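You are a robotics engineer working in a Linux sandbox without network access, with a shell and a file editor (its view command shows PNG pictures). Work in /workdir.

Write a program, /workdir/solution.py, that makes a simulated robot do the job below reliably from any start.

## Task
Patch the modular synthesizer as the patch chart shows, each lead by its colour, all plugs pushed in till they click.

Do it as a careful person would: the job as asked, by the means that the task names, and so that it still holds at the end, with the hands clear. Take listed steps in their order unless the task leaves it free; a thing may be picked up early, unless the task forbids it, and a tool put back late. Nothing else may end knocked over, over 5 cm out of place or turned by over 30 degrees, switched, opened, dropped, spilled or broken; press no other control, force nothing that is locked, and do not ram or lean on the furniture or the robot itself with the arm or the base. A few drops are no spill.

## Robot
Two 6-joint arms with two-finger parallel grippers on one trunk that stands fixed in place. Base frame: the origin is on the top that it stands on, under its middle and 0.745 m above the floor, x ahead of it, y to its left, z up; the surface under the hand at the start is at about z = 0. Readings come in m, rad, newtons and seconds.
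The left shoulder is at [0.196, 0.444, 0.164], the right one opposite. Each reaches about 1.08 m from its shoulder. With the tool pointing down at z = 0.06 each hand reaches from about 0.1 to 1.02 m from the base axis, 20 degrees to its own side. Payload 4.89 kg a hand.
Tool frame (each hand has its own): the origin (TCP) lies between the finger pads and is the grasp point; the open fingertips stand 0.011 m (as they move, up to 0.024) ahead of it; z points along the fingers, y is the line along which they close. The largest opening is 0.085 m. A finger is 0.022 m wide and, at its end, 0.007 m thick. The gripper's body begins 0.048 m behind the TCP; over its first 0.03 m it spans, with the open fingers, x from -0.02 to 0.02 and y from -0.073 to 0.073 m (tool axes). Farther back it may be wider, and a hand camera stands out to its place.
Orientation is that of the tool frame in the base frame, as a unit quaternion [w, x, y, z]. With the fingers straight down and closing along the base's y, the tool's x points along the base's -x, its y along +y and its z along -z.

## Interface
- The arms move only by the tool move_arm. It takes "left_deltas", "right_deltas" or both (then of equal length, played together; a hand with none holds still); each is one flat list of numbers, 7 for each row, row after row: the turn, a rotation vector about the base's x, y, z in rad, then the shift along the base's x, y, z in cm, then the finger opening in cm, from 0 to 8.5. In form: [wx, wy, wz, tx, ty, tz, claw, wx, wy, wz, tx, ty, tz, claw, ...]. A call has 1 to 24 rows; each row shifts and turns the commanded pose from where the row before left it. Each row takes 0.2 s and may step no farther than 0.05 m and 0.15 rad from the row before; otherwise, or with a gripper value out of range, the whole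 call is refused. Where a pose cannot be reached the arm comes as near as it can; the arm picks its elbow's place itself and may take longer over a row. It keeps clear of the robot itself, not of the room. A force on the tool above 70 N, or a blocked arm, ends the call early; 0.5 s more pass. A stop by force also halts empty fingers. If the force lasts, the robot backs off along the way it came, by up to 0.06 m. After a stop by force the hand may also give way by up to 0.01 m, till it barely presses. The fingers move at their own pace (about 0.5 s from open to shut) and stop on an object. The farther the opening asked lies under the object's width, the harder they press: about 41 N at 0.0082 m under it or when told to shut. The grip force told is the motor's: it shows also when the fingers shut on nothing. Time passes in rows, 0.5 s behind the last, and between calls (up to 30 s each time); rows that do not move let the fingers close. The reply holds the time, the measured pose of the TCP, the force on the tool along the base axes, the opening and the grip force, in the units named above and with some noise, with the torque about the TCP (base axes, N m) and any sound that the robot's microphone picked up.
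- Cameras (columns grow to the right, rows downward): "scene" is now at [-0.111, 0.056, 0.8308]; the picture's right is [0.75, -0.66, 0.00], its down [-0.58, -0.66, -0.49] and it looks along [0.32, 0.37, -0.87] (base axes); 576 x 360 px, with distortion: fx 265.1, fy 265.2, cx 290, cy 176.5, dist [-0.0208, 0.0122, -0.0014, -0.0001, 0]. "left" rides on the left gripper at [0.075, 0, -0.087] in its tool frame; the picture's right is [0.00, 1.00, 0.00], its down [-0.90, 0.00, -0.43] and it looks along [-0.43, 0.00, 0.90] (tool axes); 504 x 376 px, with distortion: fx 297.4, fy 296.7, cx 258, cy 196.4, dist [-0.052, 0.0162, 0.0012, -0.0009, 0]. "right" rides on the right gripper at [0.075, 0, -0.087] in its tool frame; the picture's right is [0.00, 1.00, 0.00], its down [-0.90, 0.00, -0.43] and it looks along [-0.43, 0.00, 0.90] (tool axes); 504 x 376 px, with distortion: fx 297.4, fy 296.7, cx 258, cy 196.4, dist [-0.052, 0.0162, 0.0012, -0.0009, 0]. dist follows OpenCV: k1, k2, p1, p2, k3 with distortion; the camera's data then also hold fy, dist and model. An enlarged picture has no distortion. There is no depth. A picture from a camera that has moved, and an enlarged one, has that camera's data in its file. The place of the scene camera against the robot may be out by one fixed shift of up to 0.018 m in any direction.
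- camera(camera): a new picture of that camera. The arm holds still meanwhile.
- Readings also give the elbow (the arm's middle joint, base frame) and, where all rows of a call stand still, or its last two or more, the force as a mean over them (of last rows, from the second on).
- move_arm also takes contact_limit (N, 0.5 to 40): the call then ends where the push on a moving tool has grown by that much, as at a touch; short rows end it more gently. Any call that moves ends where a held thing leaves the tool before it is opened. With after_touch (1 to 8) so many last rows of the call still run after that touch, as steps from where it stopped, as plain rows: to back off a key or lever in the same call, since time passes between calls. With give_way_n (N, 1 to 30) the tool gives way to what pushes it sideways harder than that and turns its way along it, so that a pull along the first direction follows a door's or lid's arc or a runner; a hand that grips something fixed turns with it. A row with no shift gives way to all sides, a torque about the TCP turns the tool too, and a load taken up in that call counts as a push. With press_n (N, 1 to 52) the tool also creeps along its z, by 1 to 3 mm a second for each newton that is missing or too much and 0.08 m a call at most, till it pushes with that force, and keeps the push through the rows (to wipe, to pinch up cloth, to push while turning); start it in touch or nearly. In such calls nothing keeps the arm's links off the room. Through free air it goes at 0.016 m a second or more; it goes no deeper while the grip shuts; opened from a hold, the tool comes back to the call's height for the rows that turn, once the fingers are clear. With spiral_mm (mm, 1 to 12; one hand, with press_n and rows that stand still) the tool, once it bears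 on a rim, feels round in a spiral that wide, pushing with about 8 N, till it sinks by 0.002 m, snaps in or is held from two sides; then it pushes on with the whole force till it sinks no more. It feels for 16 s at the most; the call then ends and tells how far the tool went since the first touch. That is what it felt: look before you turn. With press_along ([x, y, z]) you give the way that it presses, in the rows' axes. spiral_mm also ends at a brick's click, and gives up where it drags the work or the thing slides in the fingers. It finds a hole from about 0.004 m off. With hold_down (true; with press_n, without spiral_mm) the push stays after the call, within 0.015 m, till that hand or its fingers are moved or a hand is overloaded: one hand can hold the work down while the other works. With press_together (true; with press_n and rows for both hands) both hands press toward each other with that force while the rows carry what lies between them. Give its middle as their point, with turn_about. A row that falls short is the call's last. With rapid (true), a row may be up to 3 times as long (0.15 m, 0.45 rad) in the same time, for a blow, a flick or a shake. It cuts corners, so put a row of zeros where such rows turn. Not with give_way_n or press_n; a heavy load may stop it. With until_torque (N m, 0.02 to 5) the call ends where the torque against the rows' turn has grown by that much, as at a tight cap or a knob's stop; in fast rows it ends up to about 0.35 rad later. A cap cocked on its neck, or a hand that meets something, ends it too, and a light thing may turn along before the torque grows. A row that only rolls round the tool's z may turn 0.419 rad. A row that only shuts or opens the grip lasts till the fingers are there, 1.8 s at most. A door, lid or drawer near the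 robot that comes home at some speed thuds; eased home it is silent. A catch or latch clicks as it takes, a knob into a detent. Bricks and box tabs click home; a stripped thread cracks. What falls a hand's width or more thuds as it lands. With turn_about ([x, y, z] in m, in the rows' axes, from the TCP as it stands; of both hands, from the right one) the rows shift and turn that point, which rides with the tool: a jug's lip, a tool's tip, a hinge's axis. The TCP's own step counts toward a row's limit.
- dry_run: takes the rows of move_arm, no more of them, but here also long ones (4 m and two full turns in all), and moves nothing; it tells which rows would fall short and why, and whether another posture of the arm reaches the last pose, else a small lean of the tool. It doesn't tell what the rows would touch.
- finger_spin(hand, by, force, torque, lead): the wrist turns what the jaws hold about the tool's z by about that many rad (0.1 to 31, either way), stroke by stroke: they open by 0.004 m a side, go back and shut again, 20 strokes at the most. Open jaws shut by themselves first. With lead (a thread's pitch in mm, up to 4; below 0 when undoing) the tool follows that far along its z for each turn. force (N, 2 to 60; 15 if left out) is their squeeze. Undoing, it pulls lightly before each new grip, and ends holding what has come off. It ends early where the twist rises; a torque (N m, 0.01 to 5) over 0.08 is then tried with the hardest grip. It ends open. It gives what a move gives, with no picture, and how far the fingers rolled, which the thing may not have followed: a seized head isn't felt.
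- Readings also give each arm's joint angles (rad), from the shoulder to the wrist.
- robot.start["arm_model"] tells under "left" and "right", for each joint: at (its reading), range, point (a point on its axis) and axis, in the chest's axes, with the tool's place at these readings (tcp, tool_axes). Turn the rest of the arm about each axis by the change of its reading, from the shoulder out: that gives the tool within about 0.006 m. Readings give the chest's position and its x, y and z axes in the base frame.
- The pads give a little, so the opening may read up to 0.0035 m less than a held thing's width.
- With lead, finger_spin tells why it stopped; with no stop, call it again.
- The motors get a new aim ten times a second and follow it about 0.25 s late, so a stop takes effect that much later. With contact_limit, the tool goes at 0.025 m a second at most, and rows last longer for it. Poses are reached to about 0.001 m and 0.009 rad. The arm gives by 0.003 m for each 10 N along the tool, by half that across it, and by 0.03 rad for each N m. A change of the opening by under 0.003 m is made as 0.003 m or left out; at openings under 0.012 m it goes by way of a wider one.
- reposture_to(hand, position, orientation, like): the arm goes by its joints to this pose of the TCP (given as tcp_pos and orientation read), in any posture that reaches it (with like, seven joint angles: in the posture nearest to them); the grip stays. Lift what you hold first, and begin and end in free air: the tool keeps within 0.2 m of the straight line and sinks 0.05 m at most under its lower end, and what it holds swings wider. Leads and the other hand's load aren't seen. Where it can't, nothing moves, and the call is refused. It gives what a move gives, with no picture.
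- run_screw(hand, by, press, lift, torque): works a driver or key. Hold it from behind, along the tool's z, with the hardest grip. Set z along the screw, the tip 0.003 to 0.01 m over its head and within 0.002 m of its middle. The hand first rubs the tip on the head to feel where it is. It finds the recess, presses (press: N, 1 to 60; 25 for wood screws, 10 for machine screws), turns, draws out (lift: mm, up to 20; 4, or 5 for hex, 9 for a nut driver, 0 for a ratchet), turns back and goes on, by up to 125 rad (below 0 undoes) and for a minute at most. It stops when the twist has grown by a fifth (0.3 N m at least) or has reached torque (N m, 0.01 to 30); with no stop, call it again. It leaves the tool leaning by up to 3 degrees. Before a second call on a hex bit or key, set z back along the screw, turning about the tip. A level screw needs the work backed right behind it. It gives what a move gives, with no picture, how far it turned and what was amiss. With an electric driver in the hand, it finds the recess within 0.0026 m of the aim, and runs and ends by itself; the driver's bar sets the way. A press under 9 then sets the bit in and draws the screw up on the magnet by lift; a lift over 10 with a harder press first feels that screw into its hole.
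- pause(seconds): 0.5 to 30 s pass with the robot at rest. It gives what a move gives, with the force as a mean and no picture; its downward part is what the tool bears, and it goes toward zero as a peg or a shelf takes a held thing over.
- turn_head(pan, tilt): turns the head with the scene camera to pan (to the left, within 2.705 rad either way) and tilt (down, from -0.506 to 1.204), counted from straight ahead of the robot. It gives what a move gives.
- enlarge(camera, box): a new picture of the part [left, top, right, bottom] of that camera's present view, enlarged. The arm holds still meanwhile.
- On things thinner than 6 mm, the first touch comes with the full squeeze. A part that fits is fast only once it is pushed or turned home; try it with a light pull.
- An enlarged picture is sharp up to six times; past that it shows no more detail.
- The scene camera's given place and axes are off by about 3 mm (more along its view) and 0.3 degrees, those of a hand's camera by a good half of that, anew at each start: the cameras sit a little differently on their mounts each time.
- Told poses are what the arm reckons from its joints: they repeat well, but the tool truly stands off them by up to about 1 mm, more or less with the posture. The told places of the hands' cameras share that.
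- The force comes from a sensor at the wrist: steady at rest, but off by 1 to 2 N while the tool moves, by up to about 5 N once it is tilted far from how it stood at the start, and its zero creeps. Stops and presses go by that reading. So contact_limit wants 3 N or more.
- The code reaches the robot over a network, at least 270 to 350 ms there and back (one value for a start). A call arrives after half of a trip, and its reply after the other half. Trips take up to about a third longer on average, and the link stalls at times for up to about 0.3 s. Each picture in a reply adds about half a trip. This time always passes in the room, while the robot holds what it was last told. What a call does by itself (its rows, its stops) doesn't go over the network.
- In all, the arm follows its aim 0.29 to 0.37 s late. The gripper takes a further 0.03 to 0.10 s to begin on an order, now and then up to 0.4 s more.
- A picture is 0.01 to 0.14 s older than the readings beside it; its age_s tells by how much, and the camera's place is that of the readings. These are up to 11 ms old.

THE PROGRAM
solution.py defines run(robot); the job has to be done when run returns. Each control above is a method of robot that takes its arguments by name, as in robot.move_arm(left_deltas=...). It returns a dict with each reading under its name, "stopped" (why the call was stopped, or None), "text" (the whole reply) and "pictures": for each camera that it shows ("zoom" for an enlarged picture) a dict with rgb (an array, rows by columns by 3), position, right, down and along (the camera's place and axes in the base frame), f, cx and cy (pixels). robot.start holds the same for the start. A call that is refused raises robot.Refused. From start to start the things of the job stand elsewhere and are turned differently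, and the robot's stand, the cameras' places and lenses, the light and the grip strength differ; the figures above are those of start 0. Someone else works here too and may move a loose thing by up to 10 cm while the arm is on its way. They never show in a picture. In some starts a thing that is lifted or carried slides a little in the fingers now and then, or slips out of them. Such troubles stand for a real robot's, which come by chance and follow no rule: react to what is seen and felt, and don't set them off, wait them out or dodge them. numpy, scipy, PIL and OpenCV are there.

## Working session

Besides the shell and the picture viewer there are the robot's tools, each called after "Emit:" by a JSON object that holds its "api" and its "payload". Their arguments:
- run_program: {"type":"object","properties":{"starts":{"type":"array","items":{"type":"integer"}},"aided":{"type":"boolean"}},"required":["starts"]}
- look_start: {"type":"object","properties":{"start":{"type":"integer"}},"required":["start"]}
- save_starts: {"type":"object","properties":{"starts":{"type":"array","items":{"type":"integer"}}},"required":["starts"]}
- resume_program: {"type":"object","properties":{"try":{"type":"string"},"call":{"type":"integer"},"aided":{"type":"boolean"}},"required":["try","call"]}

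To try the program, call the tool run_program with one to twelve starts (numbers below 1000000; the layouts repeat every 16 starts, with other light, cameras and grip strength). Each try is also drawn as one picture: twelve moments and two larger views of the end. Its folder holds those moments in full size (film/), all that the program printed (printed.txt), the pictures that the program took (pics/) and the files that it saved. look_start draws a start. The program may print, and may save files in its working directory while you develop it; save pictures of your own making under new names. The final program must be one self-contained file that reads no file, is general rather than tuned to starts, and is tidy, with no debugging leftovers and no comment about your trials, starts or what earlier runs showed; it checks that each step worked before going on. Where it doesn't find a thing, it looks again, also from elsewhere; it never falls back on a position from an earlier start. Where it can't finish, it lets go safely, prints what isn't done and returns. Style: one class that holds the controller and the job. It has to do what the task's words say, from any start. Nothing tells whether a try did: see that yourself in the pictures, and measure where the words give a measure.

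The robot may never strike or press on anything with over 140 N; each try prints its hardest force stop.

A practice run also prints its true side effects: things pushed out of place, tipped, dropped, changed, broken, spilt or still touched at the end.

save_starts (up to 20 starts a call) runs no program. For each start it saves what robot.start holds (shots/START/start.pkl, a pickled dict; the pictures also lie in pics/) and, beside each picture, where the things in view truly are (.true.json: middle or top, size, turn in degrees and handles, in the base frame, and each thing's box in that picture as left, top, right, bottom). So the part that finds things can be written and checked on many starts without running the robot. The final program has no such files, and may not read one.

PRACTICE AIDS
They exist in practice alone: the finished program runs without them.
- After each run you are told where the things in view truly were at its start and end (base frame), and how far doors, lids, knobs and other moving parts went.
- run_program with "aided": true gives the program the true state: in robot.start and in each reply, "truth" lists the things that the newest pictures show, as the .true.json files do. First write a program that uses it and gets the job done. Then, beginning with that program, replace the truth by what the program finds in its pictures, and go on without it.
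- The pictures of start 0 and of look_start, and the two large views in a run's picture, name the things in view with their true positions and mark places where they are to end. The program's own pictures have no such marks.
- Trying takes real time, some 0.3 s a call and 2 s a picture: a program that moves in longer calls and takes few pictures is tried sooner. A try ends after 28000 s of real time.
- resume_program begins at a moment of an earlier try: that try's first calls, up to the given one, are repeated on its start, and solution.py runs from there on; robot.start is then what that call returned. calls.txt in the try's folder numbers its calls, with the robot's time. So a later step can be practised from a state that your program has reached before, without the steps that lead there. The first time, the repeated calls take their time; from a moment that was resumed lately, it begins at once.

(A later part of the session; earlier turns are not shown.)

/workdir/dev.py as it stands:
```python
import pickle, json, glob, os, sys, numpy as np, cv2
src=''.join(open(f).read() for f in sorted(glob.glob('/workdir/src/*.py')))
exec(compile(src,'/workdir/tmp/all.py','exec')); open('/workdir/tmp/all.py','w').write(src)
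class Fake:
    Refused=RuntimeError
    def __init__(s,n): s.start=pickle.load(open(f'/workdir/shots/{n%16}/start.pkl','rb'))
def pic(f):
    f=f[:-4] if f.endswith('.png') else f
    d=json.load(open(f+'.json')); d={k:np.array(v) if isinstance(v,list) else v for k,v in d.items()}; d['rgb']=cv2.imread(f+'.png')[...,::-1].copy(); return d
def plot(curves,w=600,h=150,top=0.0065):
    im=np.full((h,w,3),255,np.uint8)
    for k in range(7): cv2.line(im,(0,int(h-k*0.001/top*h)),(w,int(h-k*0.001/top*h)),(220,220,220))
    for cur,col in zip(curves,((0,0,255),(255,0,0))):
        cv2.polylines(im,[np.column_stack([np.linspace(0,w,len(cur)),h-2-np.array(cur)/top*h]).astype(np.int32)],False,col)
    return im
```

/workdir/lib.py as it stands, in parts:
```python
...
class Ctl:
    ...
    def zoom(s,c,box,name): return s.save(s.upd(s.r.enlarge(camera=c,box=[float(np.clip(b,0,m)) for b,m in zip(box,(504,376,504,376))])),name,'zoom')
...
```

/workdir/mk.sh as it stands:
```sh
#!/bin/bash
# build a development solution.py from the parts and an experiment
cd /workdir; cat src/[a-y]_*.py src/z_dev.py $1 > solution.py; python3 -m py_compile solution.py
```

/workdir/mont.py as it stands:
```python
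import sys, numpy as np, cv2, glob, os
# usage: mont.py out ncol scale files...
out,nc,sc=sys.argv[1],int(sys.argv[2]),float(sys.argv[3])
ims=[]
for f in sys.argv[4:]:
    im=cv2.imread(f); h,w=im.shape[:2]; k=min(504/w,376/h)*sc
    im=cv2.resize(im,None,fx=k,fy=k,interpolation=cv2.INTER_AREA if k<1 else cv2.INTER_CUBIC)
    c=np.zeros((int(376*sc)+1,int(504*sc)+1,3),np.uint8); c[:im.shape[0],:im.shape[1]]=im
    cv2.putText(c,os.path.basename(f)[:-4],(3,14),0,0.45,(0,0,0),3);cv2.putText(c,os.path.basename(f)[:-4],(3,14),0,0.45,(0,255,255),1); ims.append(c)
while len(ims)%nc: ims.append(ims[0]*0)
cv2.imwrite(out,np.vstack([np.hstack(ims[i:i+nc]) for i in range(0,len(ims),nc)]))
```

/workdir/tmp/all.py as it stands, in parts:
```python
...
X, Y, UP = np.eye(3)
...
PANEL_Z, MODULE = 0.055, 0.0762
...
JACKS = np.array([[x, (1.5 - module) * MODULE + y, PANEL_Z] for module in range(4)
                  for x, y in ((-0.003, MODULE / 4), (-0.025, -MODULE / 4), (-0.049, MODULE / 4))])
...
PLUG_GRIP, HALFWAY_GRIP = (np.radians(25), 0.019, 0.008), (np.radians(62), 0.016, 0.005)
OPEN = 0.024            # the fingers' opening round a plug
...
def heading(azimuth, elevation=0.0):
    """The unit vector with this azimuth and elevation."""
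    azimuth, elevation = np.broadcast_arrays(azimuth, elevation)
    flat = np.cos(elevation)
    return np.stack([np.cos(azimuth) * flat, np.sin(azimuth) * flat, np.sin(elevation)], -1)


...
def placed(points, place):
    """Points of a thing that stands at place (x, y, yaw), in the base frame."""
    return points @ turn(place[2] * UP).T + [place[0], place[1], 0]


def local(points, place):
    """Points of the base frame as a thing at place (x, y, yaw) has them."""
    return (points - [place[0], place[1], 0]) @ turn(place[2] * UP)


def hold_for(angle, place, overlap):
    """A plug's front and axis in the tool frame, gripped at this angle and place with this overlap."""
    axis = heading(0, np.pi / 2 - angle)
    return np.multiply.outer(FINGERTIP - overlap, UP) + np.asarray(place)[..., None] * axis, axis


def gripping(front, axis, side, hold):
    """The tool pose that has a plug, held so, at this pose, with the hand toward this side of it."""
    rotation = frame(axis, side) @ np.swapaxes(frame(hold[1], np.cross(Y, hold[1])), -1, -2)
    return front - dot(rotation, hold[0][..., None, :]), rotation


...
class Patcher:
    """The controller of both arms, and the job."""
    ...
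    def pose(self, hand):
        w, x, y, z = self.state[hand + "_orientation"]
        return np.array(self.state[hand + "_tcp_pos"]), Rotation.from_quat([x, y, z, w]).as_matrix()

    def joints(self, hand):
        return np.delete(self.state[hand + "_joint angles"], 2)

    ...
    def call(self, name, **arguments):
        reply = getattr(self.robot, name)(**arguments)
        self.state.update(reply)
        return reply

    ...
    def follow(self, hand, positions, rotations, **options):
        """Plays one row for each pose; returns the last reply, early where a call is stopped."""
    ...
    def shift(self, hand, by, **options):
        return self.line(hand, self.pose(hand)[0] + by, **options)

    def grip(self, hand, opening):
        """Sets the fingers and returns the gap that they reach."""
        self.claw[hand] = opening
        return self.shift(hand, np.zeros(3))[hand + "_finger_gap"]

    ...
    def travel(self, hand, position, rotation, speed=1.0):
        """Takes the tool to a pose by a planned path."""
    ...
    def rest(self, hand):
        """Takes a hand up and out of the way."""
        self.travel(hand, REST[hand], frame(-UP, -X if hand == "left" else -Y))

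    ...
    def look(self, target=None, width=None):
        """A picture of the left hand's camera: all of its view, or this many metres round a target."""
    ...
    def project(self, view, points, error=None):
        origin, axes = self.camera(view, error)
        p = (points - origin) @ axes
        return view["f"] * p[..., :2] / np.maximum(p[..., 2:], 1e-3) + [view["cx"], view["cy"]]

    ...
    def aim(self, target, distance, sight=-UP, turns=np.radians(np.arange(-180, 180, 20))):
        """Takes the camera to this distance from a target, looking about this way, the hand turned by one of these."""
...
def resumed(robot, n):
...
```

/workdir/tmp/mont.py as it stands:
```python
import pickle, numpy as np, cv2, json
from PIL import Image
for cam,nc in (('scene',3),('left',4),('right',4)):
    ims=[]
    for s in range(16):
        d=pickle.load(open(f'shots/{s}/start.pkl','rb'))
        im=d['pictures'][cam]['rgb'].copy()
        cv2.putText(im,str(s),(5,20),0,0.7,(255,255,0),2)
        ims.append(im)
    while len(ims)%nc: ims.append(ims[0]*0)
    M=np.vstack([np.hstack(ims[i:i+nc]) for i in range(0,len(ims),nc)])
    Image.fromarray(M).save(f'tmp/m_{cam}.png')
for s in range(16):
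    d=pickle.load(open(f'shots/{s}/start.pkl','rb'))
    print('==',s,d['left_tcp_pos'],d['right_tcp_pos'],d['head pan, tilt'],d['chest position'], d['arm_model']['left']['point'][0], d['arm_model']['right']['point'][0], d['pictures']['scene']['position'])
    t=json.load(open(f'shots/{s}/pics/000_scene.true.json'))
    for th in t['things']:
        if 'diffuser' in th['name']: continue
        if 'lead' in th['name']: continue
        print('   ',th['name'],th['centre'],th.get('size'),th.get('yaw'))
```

```bash
cd /workdir && grep -E "=====|hover|entered|pressed|left it|TROUBLE|held" runs/016_start6/log.txt | sed 's/\["stopped.*//; s/T \[[^]]*\]//' | cut -c1-150; grep -hE "pressed" runs/016_start{1,4,8}/log.txt runs/01[45]*/log.txt | grep snap | sed 's/T \[[^]]*\]//' | awk '{print $3,$4,$5,$9,$10,$11,$12,$13}'
```

```text
[29] ===== red 0
[66] held 0.7 0.9258 ('true-est(tool)', [1.0, -0.0, 0.9], 'tilt', 111, 110)
[84] held 0.1 0.9303 ('true-est(tool)', [-0.6, -0.1, 0.7], 'tilt', 110, 111)
[97] held -1.7 0.7851 ('true-est(tool)', [-1.0, -0.2, 0.1], 'tilt', 1, 0)
[99] hover [0.2268 0.5977 0.055 ] ('true-est', [-0.8, -0.7, -1.0], 'tilt', 1, 0)
[102] entered 0.0083 [0.2343 0.6017 0.0958] F [2.5, 0.7, 5.6]  gap 0.0119 36.9 []
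[105] pressed 16 {} 0.0039 [0.2344 0.6019 0.0913] F [1.3, -1.2, 11.5]  gap 0.0119 36.6 []
[107] pressed 26 {} 0.0015 [0.2345 0.6023 0.0889] F [-0.4, -3.2, 23.7]  gap 0.0119 36.9 ['heard: snap']
[111] left it [0.2633 0.6181 0.1536] F [-0.2, -1.2, 0.2]  gap 0.0243 0.1 []
[113] ===== red 3
[145] held 0.2 0.9415 ('true-est(tool)', [-0.1, 0.2, 0.1], 'tilt', 110, 110)
[162] held -0.0 0.9012 ('true-est(tool)', [-0.0, 0.1, 0.2], 'tilt', 110, 111)
[175] held -1.3 0.7682 ('true-est(tool)', [-1.0, 0.5, 0.5], 'tilt', 1, 0)
[177] hover [0.2464 0.5242 0.055 ] ('true-est', [-0.4, -0.2, -1.0], 'tilt', 1, 0)
[180] entered 0.0108 [0.2544 0.5245 0.0986] F [-0.3, -0.9, 1.4]  gap 0.0116 37.2 
[182] pressed 16 {} 0.0067 [0.2545 0.5246 0.0945] F [-2.1, -2.1, 15.9]  gap 0.0116 36.3 []
[184] pressed 26 {} 0.0016 [0.2545 0.5246 0.0894] F [-2.1, -2.6, 17.9]  gap 0.0116 36.4 ['heard: snap']
[188] left it [0.289  0.5237 0.1566] F [-0.2, -1.1, 0.5]  gap 0.0243 0.1 []
[190] ===== yellow 1
[234] held -0.6 0.9042 ('true-est(tool)', [-0.4, -0.2, -1.0], 'tilt', 111, 110)
[252] held 0.6 0.9399 ('true-est(tool)', [-0.3, -0.3, 0.1], 'tilt', 110, 111)
[266] held -1.2 0.5297 ('true-est(tool)', [-0.6, -0.3, -0.3], 'tilt', 1, 0)
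[267] hover [0.2154 0.5553 0.055 ] ('true-est', [-0.4, -0.3, -1.0], 'tilt', 1, 0)
[271] entered 0.0075 [0.2186 0.5616 0.0963] F [1.1, 1.9, 4.7]  gap 0.0119 36.6 []
[273] pressed 16 {} 0.0014 [0.2184 0.5617 0.0902] F [0.8, -0.2, 9.1]  gap 0.0119 36.8 ['heard: snap']
[277] left it [0.2354 0.5893 0.16  ] F [-0.4, -0.5, -0.5]  gap 0.0243 0.0 []
[279] ===== yellow 6
[311] held 0.4 0.7205 ('true-est(tool)', [0.2, 0.3, 0.6], 'tilt', 110, 110)
[329] held 0.5 0.9287 ('true-est(tool)', [0.5, -0.4, -0.1], 'tilt', 110, 110)
[342] held -0.6 0.6967 ('true-est(tool)', [-0.7, -0.0, -0.3], 'tilt', 0, 0)
[343] hover [0.2659 0.4505 0.055 ] ('true-est', [-0.9, -0.5, 0.0], 'tilt', 0, 0)
[347] entered 0.0078 [0.273  0.4494 0.0971] F [-1.1, -0.4, 4.1]  gap 0.0116 35.9 []
[349] pressed 16 {} 0.0023 [0.2731 0.4494 0.0916] F [-1.8, 0.6, 10.2]  gap 0.0116 37.1 []
[352] pressed 26 {} -0.0000 [0.2733 0.4493 0.0892] F [-7.7, -2.7, 29.0]  gap 0.0116 36.6 ['heard: snap']
[356] left it [0.3066 0.4416 0.1534] F [-0.9, -0.3, 0.4]  gap 0.0243 0.0 []
[357] ===== blue 9
[389] held 0.8 0.8646 ('true-est(tool)', [0.4, 0.3, 0.1], 'tilt', 100, 99)
[406] held 0.3 0.9492 ('true-est(tool)', [-0.2, 0.3, 0.5], 'tilt', 99, 100)
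[420] held -0.9 0.8218 ('true-est(tool)', [-1.3, -0.1, 0.8], 'tilt', 1, 0)
[422] hover [0.2849 0.3771 0.055 ] ('true-est', [-0.9, 0.9, 0.0], 'tilt', 1, 0)
[425] entered 0.0079 [0.2928 0.3781 0.0971] F [1.4, 0.2, 1.2]  gap 0.0116 36.6 
[427] pressed 16 {} 0.0048 [0.2929 0.3785 0.094 ] F [0.0, -1.7, 14.8]  gap 0.0116 36.5 []
[430] pressed 26 {} 0.0001 [0.2929 0.378  0.0893] F [-2.8, -2.6, 24.2]  gap 0.0116 37.0 ['heard: snap']
[434] left it [0.3262 0.3818 0.155 ] F [-1.1, -0.5, 0.0]  gap 0.0243 0.2 []
[435] ===== blue 4
[469] held -0.2 0.7557 ('true-est(tool)', [-0.2, 0.4, -1.5], 'tilt', 98, 99)
[486] held -0.1 0.9532 ('true-est(tool)', [-0.8, 0.2, 0.5], 'tilt', 99, 100)
[500] held 2.2 0.458 ('true-est(tool)', [-1.0, 0.6, 0.8], 'tilt', 1, 0)
[502] hover [0.2346 0.4819 0.055 ] ('true-est', [-0.6, -0.9, 2.0], 'tilt', 1, 0)
[505] entered 0.0069 [0.2398 0.4876 0.098 ] F [0.1, 0.4, 5.5]  gap 0.0116 37.4 []
[507] pressed 16 {} 0.0018 [0.24   0.488  0.0929] F [-0.4, -0.8, 15.1]  gap 0.0116 36.4 []
[510] pressed 26 {} -0.0000 [0.2403 0.4882 0.091 ] F [-2.7, -3.3, 24.8]  gap 0.0116 36.9 []
[512] pressed 36 {} -0.0012 [0.2402 0.4886 0.0898] F [-4.4, -5.0, 36.3]  gap 0.0116 36.1 []
[515] pressed 46 {} -0.0045 [0.2403 0.4885 0.0865] F [-3.2, -5.5, 47.6]  gap 0.0116 37.0 ['heard: snap']
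[519] left it [0.2623 0.5121 0.1457] F [-0.5, -0.1, -0.5]  gap 0.0243 0.0 []
[520] ===== green 10
[552] held -0.3 0.9462 ('true-est(tool)', [-0.6, 0.4, 0.7], 'tilt', 99, 98)
[569] held 0.1 0.7114 ('true-est(tool)', [-0.4, 0.4, -0.1], 'tilt', 98, 99)
[582] held -0.7 0.8437 ('true-est(tool)', [-0.6, -0.2, 0.1], 'tilt', 0, 0)
[584] hover [0.2735 0.3348 0.055 ] ('true-est', [-1.5, 0.2, 0.0], 'tilt', 0, 0)
[587] entered 0.0070 [0.2801 0.3322 0.0959] F [0.8, -2.3, 4.2]  gap 0.0119 37.0 []
[590] pressed 16 {} 0.0019 [0.2802 0.3323 0.0907] F [-0.9, -2.1, 9.8]  gap 0.0119 36.8 []
[592] pressed 26 {} -0.0004 [0.2802 0.332  0.0884] F [-4.5, -2.6, 24.9]  gap 0.0119 37.4 ['heard: snap']
[596] left it [0.3102 0.318  0.1534] F [-1.1, -0.4, 0.7]  gap 0.0243 0.1 []
[598] ===== green 7
[628] held 0.6 0.8076 ('true-est(tool)', [-0.1, 0.1, 0.8], 'tilt', 98, 99)
[645] held 0.3 0.9027 ('true-est(tool)', [-0.7, -0.4, 0.9], 'tilt', 99, 100)
[656] TROUBLE the synthesizer is no longer where it was
26 {} 0.0004 F [-2.3, -0.8, 25.9] gap
26 {} 0.0008 F [-4.2, -5.1, 27.1] gap
26 {} 0.0005 F [-1.3, -2.6, 23.7] gap
16 {} 0.0005 F [-0.4, -2.5, 9.7] gap
26 {} -0.0004 F [-4.5, -3.1, 24.8] gap
26 {} -0.0002 F [-1.5, -1.7, 25.9] gap
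26 {} 0.0003 F [-4.1, -4.8, 25.4] gap
26 {} -0.0001 F [-2.8, -2.6, 25.2] gap
26 {} -0.0001 ] F [-3.9, -2.1, 25.7]
26 {} 0.0009 F [-3.0, -2.8, 25.6] gap
26 {} 0.0011 F [-2.5, -0.5, 25.4] gap
26 {} 0.0017 F [-5.1, -1.9, 25.1] gap
50 {'spiral_mm': 4} 0.0824] F [3.0, -2.2, -0.4]
35 {} 0.0007 F [1.8, -6.9, 32.4] gap
35 {} -0.0004 F [-1.0, -0.9, 34.6] gap
35 {} -0.0045 ] F [-4.5, -9.0, 31.5]
```

```bash
cd /workdir && grep -E "call [0-9]+$" runs/016_start6/log.txt | tr '\n' ' '; awk '$2>499 && $2<522' runs/016_start6/calls.txt | tr '\n' ';'; cat exp6.py; ls runs/016_start6/*.pkl | grep state
cat > exp7.py <<'E'
def run(robot):
    c=resumed(robot,6); c.__dict__.update(pickle.load(open('/workdir/runs/016_start6/state269.pkl','rb')))
    c.claw['left']=0
    def show(tag):
        c.call('camera',camera='left'); T=[(t['name'][:3],t['centre'],t.get('tilt')) for t in c.state['truth'] if 'plug' in t['name'] and t['centre'][2]>0.05]
        print(tag,c.pose('left')[0],c.state['left_contact_force'],T)
    show('start')
    c.grip('left',OPEN); show('open')
    c.shift("left", -0.08 * c.pose("left")[1][:, 2], step=0.015); show('back')
    c.shift('left',0.08*UP); show('up')
    c.seated[4]='blue'
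    for j in (4,1):
        t=placed(JACKS[j],c.synth)
        try:
            c.aim(t,0.2,np.array([-0.3,0.9,-0.6])); c.look(t+0.01*UP,0.06); show('aim')
        except Trouble as e: print(e)
E
```

```text
[29] call 23 [113] call 72 [190] call 121 [279] call 171 [357] call 220 [435] call 269 [520] call 320 [598] call 369 309 499.9 s move_arm;310 500.2 s enlarge;311 501.5 s move_arm;312 504.9 s move_arm;313 507.4 s move_arm;314 509.7 s move_arm;315 512.1 s move_arm;316 514.6 s move_arm;317 516.8 s move_arm;318 519.0 s move_arm;319 520.5 s move_arm;320 520.9 s camera;321 521.5 s dry_run;def run(robot):
    c=resumed(robot,6); c.synth=np.array([0.26338,0.4699,0.25786]); c.chart=np.array([0.511,0.3968,0.048])
    front=np.array([0.24,0.62,0.26]); axis=unit(np.array([0.2559,-0.9551,0.1494]))
    print(c.pose('right')[0],c.vise_pose(front,axis,0.07)[0],c.joints('right'),c.joints('left'))
    r=c.line("right", *c.vise_pose(front, axis, 0.02), step=0.02); print([l for l in r['text'].split('\n') if not l.startswith(('left','right','chest','head'))],c.pose('right')[0],c.vise_pose(front,axis,0.02)[0])
    r=c.line("right", *c.vise_pose(front, axis), step=0.005, contact_limit=6); print([l for l in r['text'].split('\n') if not l.startswith(('left','right','chest','head'))],c.pose('right')[0],c.joints('right'),[k for k in r if not k.startswith(('left','right'))])
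    c.snap('right'); c.look()
runs/016_start6/state121.pkl
runs/016_start6/state171.pkl
runs/016_start6/state220.pkl
runs/016_start6/state23.pkl
runs/016_start6/state269.pkl
runs/016_start6/state320.pkl
runs/016_start6/state369.pkl
runs/016_start6/state72.pkl
```

```bash
cd /workdir && ./mk.sh exp7.py
```

```text
(no output)
```

Emit:
{"api": "resume_program", "payload": {"try": "016_start6", "call": 316, "aided": true}}

```text
start 6: the program ran to its end; ended at 532 s after 15 calls; force stops 0; side effects: none; picture: runs/017_start6/film.png
truly, at the start (base frame, m): red synthesizer lead middle [0.091, 0.71, 0.003]; red jack plug middle [0.112, 0.804, 0.006], turned 153.0 degrees; yellow synthesizer lead middle [0.346, 0.701, 0.003]; yellow jack plug middle [0.315, 0.793, 0.006], turned -177.0 degrees; yellow jack plug middle [0.367, 0.796, 0.006], turned -176.0 degrees; blue synthesizer lead middle [0.1, 0.186, 0.003]; green synthesizer lead middle [0.343, 0.194, 0.003]; modular synthesizer middle [0.265, 0.47, 0.034], turned -75.0 degrees; patch chart middle [0.512, 0.398, 0.133], turned -88.0 degrees; longest diffuser block middle [0.315, -0.075, 0.048], turned -90.0 degrees; medium diffuser block middle [0.39, -0.15, 0.026], turned -90.0 degrees; long diffuser block middle [0.24, -0.075, 0.037], turned -90.0 degrees; medium diffuser block middle [0.315, -0.15, 0.026], turned -90.0 degrees; long diffuser block middle [0.39, -0.225, 0.037], turned -90.0 degrees; long diffuser block middle [0.24, -0.15, 0.037], turned -90.0 degrees; medium diffuser block middle [0.315, -0.225, 0.026], turned -90.0 degrees
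truly, at the end (base frame, m): red synthesizer lead middle [0.194, 0.549, 0.105]; red jack plug middle [0.246, 0.525, 0.066], turned -140.0 degrees; red jack plug middle [0.227, 0.598, 0.066], turned -148.0 degrees; yellow synthesizer lead middle [0.225, 0.508, 0.102]; yellow jack plug middle [0.215, 0.555, 0.067], turned -128.0 degrees; yellow jack plug middle [0.266, 0.451, 0.066], turned 27.0 degrees; blue synthesizer lead middle [0.253, 0.456, 0.091]; blue jack plug middle [0.234, 0.482, 0.068], turned -84.0 degrees; green synthesizer lead middle [0.343, 0.194, 0.003]; modular synthesizer middle [0.265, 0.47, 0.034], turned -75.0 degrees; patch chart middle [0.512, 0.398, 0.133], turned -88.0 degrees; long diffuser block middle [0.39, -0.225, 0.037], turned -90.0 degrees; medium diffuser block middle [0.39, -0.15, 0.026], turned -90.0 degrees; longest diffuser block middle [0.315, -0.075, 0.048], turned -90.0 degrees; medium diffuser block middle [0.315, -0.225, 0.026], turned -90.0 degrees; medium diffuser block middle [0.315, -0.15, 0.026], turned -90.0 degrees
start [0.2404 0.4884 0.0866] [-3.2, -5.5, 47.6] [('red', [0.246, 0.525, 0.066], 1), ('yel', [0.215, 0.555, 0.067], 0), ('yel', [0.266, 0.451, 0.066], 0), ('blu', [0.235, 0.482, 0.066], 1), ('blu', [0.285, 0.377, 0.066], 1)]
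open [0.2406 0.4885 0.0876] [-0.6, -0.8, 1.5] [('red', [0.246, 0.525, 0.066], 1), ('yel', [0.215, 0.555, 0.067], 0), ('yel', [0.266, 0.451, 0.066], 0), ('blu', [0.234, 0.482, 0.068], 2), ('blu', [0.285, 0.377, 0.066], 1)]
back [0.2624 0.5123 0.1459] [-0.2, -0.8, -0.6] [('red', [0.246, 0.525, 0.066], 1), ('red', [0.227, 0.598, 0.066], 0), ('yel', [0.215, 0.555, 0.067], 0), ('yel', [0.266, 0.451, 0.066], 0), ('blu', [0.234, 0.482, 0.068], 1), ('blu', [0.285, 0.377, 0.066], 1)]
up [0.2621 0.5119 0.2263] [-0.8, -0.9, -0.6] [('red', [0.246, 0.525, 0.066], 1), ('red', [0.227, 0.598, 0.066], 0), ('yel', [0.215, 0.555, 0.067], 0), ('yel', [0.266, 0.451, 0.066], 0), ('blu', [0.234, 0.482, 0.068], 1), ('blu', [0.285, 0.377, 0.066], 1)]
aim [0.2344 0.4226 0.1468] [-1.4, 0.1, 1.1] [('red', [0.246, 0.525, 0.066], 1), ('red', [0.227, 0.598, 0.066], 0), ('yel', [0.215, 0.555, 0.067], 0), ('yel', [0.266, 0.451, 0.066], 0), ('blu', [0.234, 0.482, 0.068], 1), ('blu', [0.285, 0.377, 0.066], 1)]
aim [0.2455 0.5076 0.1492] [-1.4, -1.0, 0.5] [('red', [0.246, 0.525, 0.066], 1), ('red', [0.227, 0.598, 0.066], 0), ('yel', [0.215, 0.555, 0.067], 0), ('yel', [0.266, 0.451, 0.066], 0), ('blu', [0.234, 0.482, 0.068], 1)]
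```

```bash
cd /workdir && ls runs/017_start6/pics | grep png && python3 mont.py tmp/m.png 2 1.1 runs/017_start6/pics/*zoom.png
```

```text
362_left.png
364_left.png
366_left.png
368_left.png
371_zoom.png
372_left.png
375_zoom.png
376_left.png
```

View /workdir/tmp/m.png

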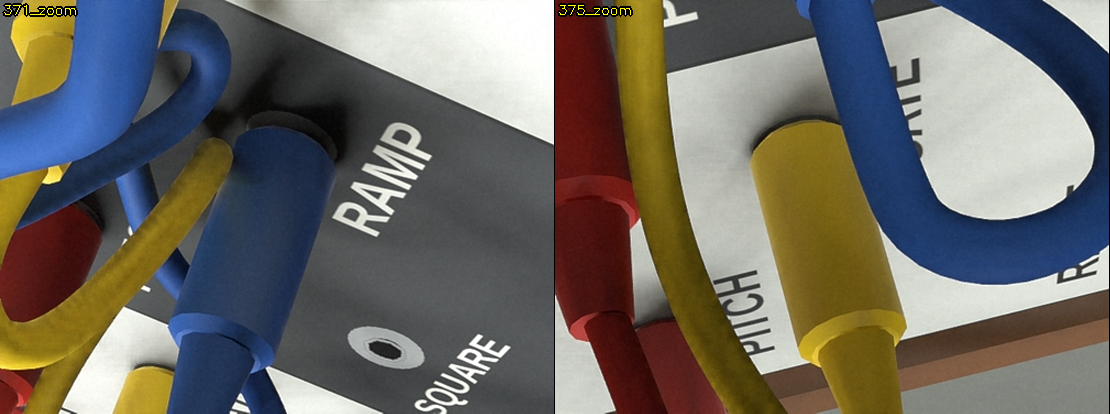

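```bash
cd /workdir && cat > exp7.py <<'E'
def run(robot):
    c=resumed(robot,6); c.__dict__.update(pickle.load(open('/workdir/runs/016_start6/state269.pkl','rb')))
    c.claw['left']=0
    def show(tag):
        txt='snap' in c.state['text']
        r=c.call('pause',seconds=0.5)
        c.call('camera',camera='left'); T=[(t['name'][:3],t['centre']) for t in c.state['truth'] if 'blue jack' in t['name'] and t['centre'][1]>0.45]
        print(tag,c.pose('left')[0],r['left_contact_force'],r['left_finger_gap'],T,txt)
    def press(f):
        p,R=c.pose('left'); c.follow('left',[p]*7,[R]*7,press_n=f,press_along=[0,0,-1])
    show('start')
    for k in range(5):
        c.shift('left',0.001*UP); show('up')
    press(15); show('p15')
    c.grip('left',OPEN); show('open')
    c.grip('left',0); show('shut')
    press(15); show('p15')
    press(30); show('p30')
    press(5); show('p5')
    c.grip('left',OPEN); show('open')
    c.grip('left',0); show('shut')
    for k in range(8):
        c.shift('left',0.001*UP); show('up')
E
./mk.sh exp7.py
```

```text
(no output)
```

Emit:
{"api": "resume_program", "payload": {"try": "016_start6", "call": 316, "aided": true}}

```text
start 6: the program ran to its end; ended at 589 s after 65 calls; force stops 0; side effects: modlead blue a is still touched; modlead red is still touched; modlead yellow is still touched; modlead blue is still touched; picture: runs/018_start6/film.png
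truly, at the start (base frame, m): red synthesizer lead middle [0.091, 0.71, 0.003]; red jack plug middle [0.112, 0.804, 0.006], turned 153.0 degrees; yellow synthesizer lead middle [0.346, 0.701, 0.003]; yellow jack plug middle [0.315, 0.793, 0.006], turned -177.0 degrees; yellow jack plug middle [0.367, 0.796, 0.006], turned -176.0 degrees; blue synthesizer lead middle [0.1, 0.186, 0.003]; green synthesizer lead middle [0.343, 0.194, 0.003]; modular synthesizer middle [0.265, 0.47, 0.034], turned -75.0 degrees; patch chart middle [0.512, 0.398, 0.133], turned -88.0 degrees; longest diffuser block middle [0.315, -0.075, 0.048], turned -90.0 degrees; medium diffuser block middle [0.39, -0.15, 0.026], turned -90.0 degrees; long diffuser block middle [0.24, -0.075, 0.037], turned -90.0 degrees; medium diffuser block middle [0.315, -0.15, 0.026], turned -90.0 degrees; long diffuser block middle [0.39, -0.225, 0.037], turned -90.0 degrees; long diffuser block middle [0.24, -0.15, 0.037], turned -90.0 degrees; medium diffuser block middle [0.315, -0.225, 0.026], turned -90.0 degrees
truly, at the end (base frame, m): red synthesizer lead middle [0.194, 0.55, 0.104]; red jack plug middle [0.246, 0.525, 0.066], turned -142.0 degrees; yellow synthesizer lead middle [0.223, 0.506, 0.098]; yellow jack plug middle [0.215, 0.555, 0.067], turned -126.0 degrees; yellow jack plug middle [0.266, 0.451, 0.066], turned 27.0 degrees; blue synthesizer lead middle [0.251, 0.455, 0.095]; blue jack plug middle [0.235, 0.482, 0.074], turned -87.0 degrees; blue jack plug middle [0.285, 0.378, 0.066], turned -12.0 degrees; green synthesizer lead middle [0.343, 0.194, 0.003]; green jack plug middle [0.277, 0.123, 0.006], turned -28.0 degrees; green jack plug middle [0.324, 0.1, 0.006], turned 154.0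 degrees; modular synthesizer middle [0.265, 0.47, 0.034], turned -75.0 degrees; patch chart middle [0.512, 0.398, 0.133], turned -88.0 degrees; long diffuser block middle [0.39, -0.225, 0.037], turned -90.0 degrees; medium diffuser block middle [0.39, -0.15, 0.026], turned -90.0 degrees; longest diffuser block middle [0.315, -0.075, 0.048], turned -90.0 degrees
start [0.2403 0.4885 0.0866] [-3.1, -5.3, 47.7] 0.0116 [('blu', [0.235, 0.482, 0.066])] True
up [0.2404 0.4884 0.0866] [-4.6, -2.3, 41.0] 0.0116 [('blu', [0.235, 0.482, 0.066])] False
up [0.2404 0.4883 0.0866] [-4.3, -2.5, 40.8] 0.0116 [('blu', [0.235, 0.482, 0.066])] False
up [0.2402 0.4884 0.0865] [-1.5, -3.6, 38.1] 0.0116 [('blu', [0.235, 0.482, 0.066])] False
up [0.2404 0.4884 0.0865] [-5.2, -2.3, 31.5] 0.0116 [('blu', [0.235, 0.482, 0.066])] False
up [0.2401 0.4884 0.0865] [-1.1, -1.6, 27.3] 0.0116 [('blu', [0.235, 0.482, 0.066])] False
p15 [0.24   0.4883 0.0866] [-1.0, -1.0, 14.6] 0.0116 [('blu', [0.235, 0.482, 0.066])] False
open [0.2403 0.488  0.0875] [-1.0, -0.8, 1.1] 0.0243 [('blu', [0.234, 0.482, 0.067])] False
shut [0.2403 0.4881 0.0877] [-1.3, -1.2, 3.8] 0.0116 [('blu', [0.235, 0.482, 0.067])] False
p15 [0.2403 0.4882 0.0867] [-2.1, -3.2, 14.6] 0.0116 [('blu', [0.235, 0.482, 0.066])] False
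p30 [0.2405 0.4883 0.0866] [-4.6, -5.9, 27.7] 0.0116 [('blu', [0.235, 0.482, 0.066])] False
p5 [0.2403 0.4881 0.0867] [-0.6, -0.8, 3.9] 0.0116 [('blu', [0.235, 0.482, 0.066])] False
open [0.2404 0.4881 0.0861] [-0.8, -0.5, 1.5] 0.024 [('blu', [0.235, 0.482, 0.066])] False
shut [0.2403 0.4881 0.0852] [-0.3, -0.6, -0.1] 0.0116 [('blu', [0.235, 0.482, 0.066])] False
up [0.2402 0.488  0.0852] [0.8, 1.1, -3.8] 0.0116 [('blu', [0.235, 0.482, 0.066])] False
up [0.2401 0.4879 0.0856] [1.6, 1.6, -6.4] 0.0116 [('blu', [0.235, 0.482, 0.066])] False
up [0.2403 0.488  0.0865] [1.2, 1.4, -6.5] 0.0116 [('blu', [0.235, 0.482, 0.067])] False
up [0.2402 0.4878 0.0875] [1.8, 0.9, -6.9] 0.0116 [('blu', [0.235, 0.482, 0.068])] False
up [0.2402 0.4878 0.0883] [1.2, 1.4, -10.3] 0.0116 [('blu', [0.235, 0.482, 0.069])] False
up [0.2404 0.488  0.0913] [0.2, 0.6, -4.2] 0.0116 [('blu', [0.235, 0.482, 0.072])] False
up [0.2404 0.4879 0.0924] [0.5, 0.4, -3.3] 0.0116 [('blu', [0.235, 0.482, 0.073])] False
up [0.2403 0.488  0.0938] [0.3, 0.2, -3.7] 0.0116 [('blu', [0.235, 0.482, 0.074])] False
```

```bash
cd /workdir && cat > exp7.py <<'E'
def run(robot):
    c=resumed(robot,1); c.__dict__.update(pickle.load(open('/workdir/runs/016_start1/state220.pkl','rb')))
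    def show(tag):
        c.call('camera',camera='scene'); T=[(t['name'][:3],t['centre']) for t in c.state['truth'] if 'modular' in t['name'] or t['name'].startswith('blue')]
        print(tag,c.joints('left').round(2),c.pose('left')[0],c.state['left_contact_force'],T)
    c.claw={'left':0,'right':OPEN}; c.hold=hold_for(*PLUG_GRIP); c.tether=None
    show('start')
    c.rest('right'); show('rest')
    old=c.follow
    def follow(hand,P,R,**o):
        for k in range(0,len(P),3):
            r=old(hand,P[k:k+3],R[k:k+3],**o); show(k)
        return r
    c.follow=follow
    foot=placed(JACKS[9],c.synth); p,R=gripping(foot,-UP,heading(np.radians(-12)),c.hold)
    c.travel('left',p+0.06*UP,R)
E
./mk.sh exp7.py
```

```text
(no output)
```

Emit:
{"api": "resume_program", "payload": {"try": "016_start1", "call": 254, "aided": true}}

```text
start 1: the program ran to its end; ended at 429 s after 19 calls; force stops 0; side effects: modlead blue a is still touched; picture: runs/019_start1/film.png
truly, at the start (base frame, m): red synthesizer lead middle [0.137, 0.67, 0.003]; yellow synthesizer lead middle [0.366, 0.644, 0.003]; yellow jack plug middle [0.315, 0.719, 0.006], turned -150.0 degrees; yellow jack plug middle [0.36, 0.745, 0.006], turned -154.0 degrees; blue synthesizer lead middle [0.244, 0.241, 0.002]; blue jack plug middle [0.246, 0.179, 0.006], turned 5.0 degrees; blue jack plug middle [0.298, 0.182, 0.006], turned -176.0 degrees; green synthesizer lead middle [0.395, 0.196, 0.003]; green jack plug middle [0.367, 0.103, 0.006], turned -4.0 degrees; green jack plug middle [0.419, 0.102, 0.006], turned 180.0 degrees; patch chart middle [0.503, 0.457, 0.133], turned -86.0 degrees; modular synthesizer middle [0.288, 0.407, 0.034], turned -91.0 degrees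; longest diffuser block middle [0.315, -0.125, 0.048], turned -90.0 degrees; long diffuser block middle [0.24, -0.125, 0.037], turned -90.0 degrees; medium diffuser block middle [0.39, -0.2, 0.026], turned -90.0 degrees; medium diffuser block middle [0.315, -0.2, 0.026], turned -90.0 degrees
truly, at the end (base frame, m): red synthesizer lead middle [0.243, 0.497, 0.109]; red jack plug middle [0.289, 0.461, 0.066], turned -176.0 degrees; yellow synthesizer lead middle [0.266, 0.455, 0.148]; yellow jack plug middle [0.266, 0.498, 0.066], turned -135.0 degrees; yellow jack plug middle [0.291, 0.385, 0.066], turned 17.0 degrees; blue synthesizer lead middle [0.207, 0.251, 0.09]; blue jack plug middle [0.284, 0.312, 0.125], turned -6.0 degrees; blue jack plug middle [0.233, 0.226, 0.006], turned 70.0 degrees; green synthesizer lead middle [0.395, 0.196, 0.003]; green jack plug middle [0.367, 0.103, 0.006], turned -4.0 degrees; green jack plug middle [0.419, 0.102, 0.006], turned 180.0 degrees; modular synthesizer middle [0.295, 0.404, 0.034], turned -88.0 degrees; patch chart middle [0.503, 0.457, 0.133], turned -86.0 degrees; long diffuser block middle [0.39, -0.275, 0.037], turned -90.0 degrees; longest diffuser block middle [0.315, -0.125, 0.048], turned -90.0 degrees; medium diffuser block middle [0.39, -0.2, 0.026], turned -90.0 degrees
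start [-0.57 -0.57  2.48  0.83  0.6   0.41] [0.2956 0.1752 0.2383] [0.7, -2.7, 0.1] [('blu', [0.243, 0.215, 0.104]), ('blu', [0.296, 0.151, 0.235]), ('blu', [0.26, 0.232, 0.006]), ('mod', [0.29, 0.407, 0.034])]
rest [-0.57 -0.57  2.48  0.83  0.6   0.41] [0.2956 0.1754 0.2383] [0.6, -2.6, 0.2] [('blu', [0.243, 0.215, 0.104]), ('blu', [0.296, 0.152, 0.235]), ('blu', [0.26, 0.232, 0.006]), ('mod', [0.29, 0.407, 0.034])]
0 [-0.52 -0.59  2.36  0.74  0.7   0.64] [0.2779 0.1775 0.2738] [1.0, -2.6, -0.1] [('blu', [0.21, 0.201, 0.143]), ('blu', [0.276, 0.155, 0.269]), ('blu', [0.236, 0.219, 0.014]), ('mod', [0.295, 0.404, 0.034])]
3 [-0.44 -0.53  2.35  0.89  0.86  1.02] [0.2541 0.1885 0.2456] [0.5, -2.3, 0.3] [('blu', [0.19, 0.224, 0.125]), ('blu', [0.249, 0.167, 0.238]), ('blu', [0.237, 0.224, 0.009]), ('mod', [0.295, 0.404, 0.034])]
6 [-0.34 -0.48  2.33  1.03  1.03  1.43] [0.2392 0.2092 0.2194] [0.6, -2.2, 0.3] [('blu', [0.175, 0.231, 0.11]), ('blu', [0.232, 0.19, 0.207]), ('blu', [0.235, 0.224, 0.008]), ('mod', [0.295, 0.404, 0.034])]
9 [-0.27 -0.44  2.32  1.17  1.18  1.8 ] [0.2354 0.2345 0.1932] [0.5, -1.5, 0.5] [('blu', [0.169, 0.235, 0.101]), ('blu', [0.227, 0.219, 0.177]), ('blu', [0.233, 0.225, 0.007]), ('mod', [0.295, 0.404, 0.034])]
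12 [-0.18 -0.39  2.31  1.3   1.35  2.18] [0.2428 0.2634 0.1724] [0.6, -1.1, 0.0] [('blu', [0.172, 0.246, 0.098]), ('blu', [0.234, 0.253, 0.153]), ('blu', [0.233, 0.226, 0.007]), ('mod', [0.295, 0.404, 0.034])]
15 [-0.09 -0.32  2.29  1.43  1.51  2.57] [0.263  0.2887 0.158 ] [-0.6, -0.9, 0.7] [('blu', [0.183, 0.252, 0.096]), ('blu', [0.254, 0.284, 0.136]), ('blu', [0.233, 0.226, 0.007]), ('mod', [0.295, 0.404, 0.034])]
18 [-0.02 -0.29  2.28  1.57  1.66  2.94] [0.2899 0.3107 0.1483] [-0.2, -0.3, 0.4] [('blu', [0.207, 0.251, 0.09]), ('blu', [0.284, 0.312, 0.125]), ('blu', [0.233, 0.226, 0.006]), ('mod', [0.295, 0.404, 0.034])]
```

```bash
cd /workdir && ls shots | tr '\n' ' '; cat > tmp/t7.py <<'E'
exec(open('/workdir/dev.py').read())
for n in range(16):
    T={}
    for f in glob.glob(f'shots/{n}/pics/*.true.json'):
        d=json.load(open(f)); d=d if isinstance(d,list) else d.get('things',d)
        for t in d: T[(t['name'],tuple(t['centre']))]=t
    T=list(T.values())
    if n==1: print([t for t in T if 'blue syn' in t['name']])
    s=[t for t in T if 'modular' in t['name']]
    if not s: print(n,'no synth'); continue
    s=s[0]; pl=np.array([*s['centre'][:2],np.radians(s.get('turn',s.get('yaw',-90))+90)])
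    print(n,pl.round(2),[(t['name'][:3],local(np.array(t['centre']),pl).round(3).tolist()) for t in T if 'lead' in t['name']])
E
python3 tmp/t7.py
```

```text
0 1 10 11 12 13 14 15 2 3 4 5 6 7 8 9 0 no synth
[{'name': 'blue synthesizer lead', 'centre': [0.244, 0.241, 0.002], 'corners': [[0.309, 0.256, 0.002], [0.181, 0.249, 0.002], [0.18, 0.228, 0.002], [0.296, 0.205, 0.006]], 'top_z': 0.006}]
1 [ 0.29  0.41 -0.02] [('red', [-0.156, 0.26, 0.003]), ('yel', [0.074, 0.238, 0.003]), ('blu', [-0.041, -0.167, 0.002]), ('gre', [0.111, -0.209, 0.003])]
2 [ 0.28  0.43 -0.07] [('red', [-0.142, 0.231, 0.003]), ('yel', [0.065, 0.236, 0.003]), ('gre', [0.137, -0.265, 0.003])]
3 [0.29 0.42 0.16] [('red', [-0.11, 0.169, 0.003]), ('yel', [0.082, 0.172, 0.002]), ('blu', [-0.241, -0.177, 0.003]), ('gre', [-0.01, -0.213, 0.003])]
4 no synth
5 no synth
6 [0.26 0.47 0.26] [('red', [-0.106, 0.277, 0.003]), ('yel', [0.138, 0.202, 0.003]), ('blu', [-0.233, -0.232, 0.003]), ('gre', [0.004, -0.287, 0.003])]
7 no synth
8 [ 0.32  0.43 -0.02] [('red', [-0.075, 0.154, 0.003]), ('yel', [0.104, 0.24, 0.003]), ('blu', [-0.232, -0.253, 0.003]), ('gre', [0.083, -0.182, 0.003])]
9 no synth
10 [0.27 0.49 0.  ] [('red', [-0.133, 0.237, 0.003]), ('yel', [0.016, 0.181, 0.002]), ('blu', [-0.203, -0.302, 0.003]), ('gre', [0.021, -0.193, 0.002])]
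11 [ 0.26  0.42 -0.1 ] [('yel', [0.121, 0.279, 0.003]), ('blu', [0.021, -0.294, 0.003]), ('gre', [0.126, -0.246, 0.003])]
12 [0.27 0.42 0.3 ] [('yel', [0.132, 0.169, 0.003]), ('blu', [-0.094, -0.168, 0.002]), ('gre', [-0.044, -0.313, 0.003])]
13 [0.27 0.42 0.12] [('red', [-0.072, 0.233, 0.003]), ('yel', [0.144, 0.152, 0.003]), ('blu', [-0.17, -0.238, 0.003]), ('gre', [0.036, -0.318, 0.003])]
14 no synth
15 [0.31 0.4  0.09] [('red', [-0.086, 0.222, 0.003]), ('yel', [0.223, 0.263, 0.003]), ('gre', [-0.004, -0.171, 0.002])]
```

```bash
cd /workdir && ls runs/016_start6/pics | grep png | head -12 | tr '\n' ' '; cat > tmp/t8.py <<'E'
exec(open('/workdir/dev.py').read())
c=Patcher(Fake(6)); c.__dict__.update(pickle.load(open('runs/016_start6/state23.pkl','rb')))
fs=sorted(glob.glob('runs/016_start6/pics/*zoom.png'))[3:7]
outs=[]
for f in fs:
    v=pic(f); u,w=np.meshgrid(np.arange(0.09,-0.09,-0.0003),np.arange(0.175,-0.175,-0.0003),indexing='ij')
    P=placed(np.stack([u,w,0*u+PANEL_Z],-1),c.synth); px=c.project(v,P).astype(np.float32)
    outs.append(cv2.remap(v['rgb'][...,::-1],px[...,0],px[...,1],cv2.INTER_CUBIC))
im=np.maximum(outs[0]*(np.arange(outs[0].shape[1])<583)[None,:,None],outs[1]*(np.arange(outs[0].shape[1])>=583)[None,:,None]).astype(np.uint8)
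cv2.imwrite('tmp/m.png',im)
E
python3 tmp/t8.py
```

```text
000_left.png 000_right.png 000_scene.png 008_zoom.png 009_zoom.png 013_zoom.png 016_zoom.png 020_zoom.png 023_zoom.png 027_zoom.png 030_zoom.png 034_zoom.png 
```

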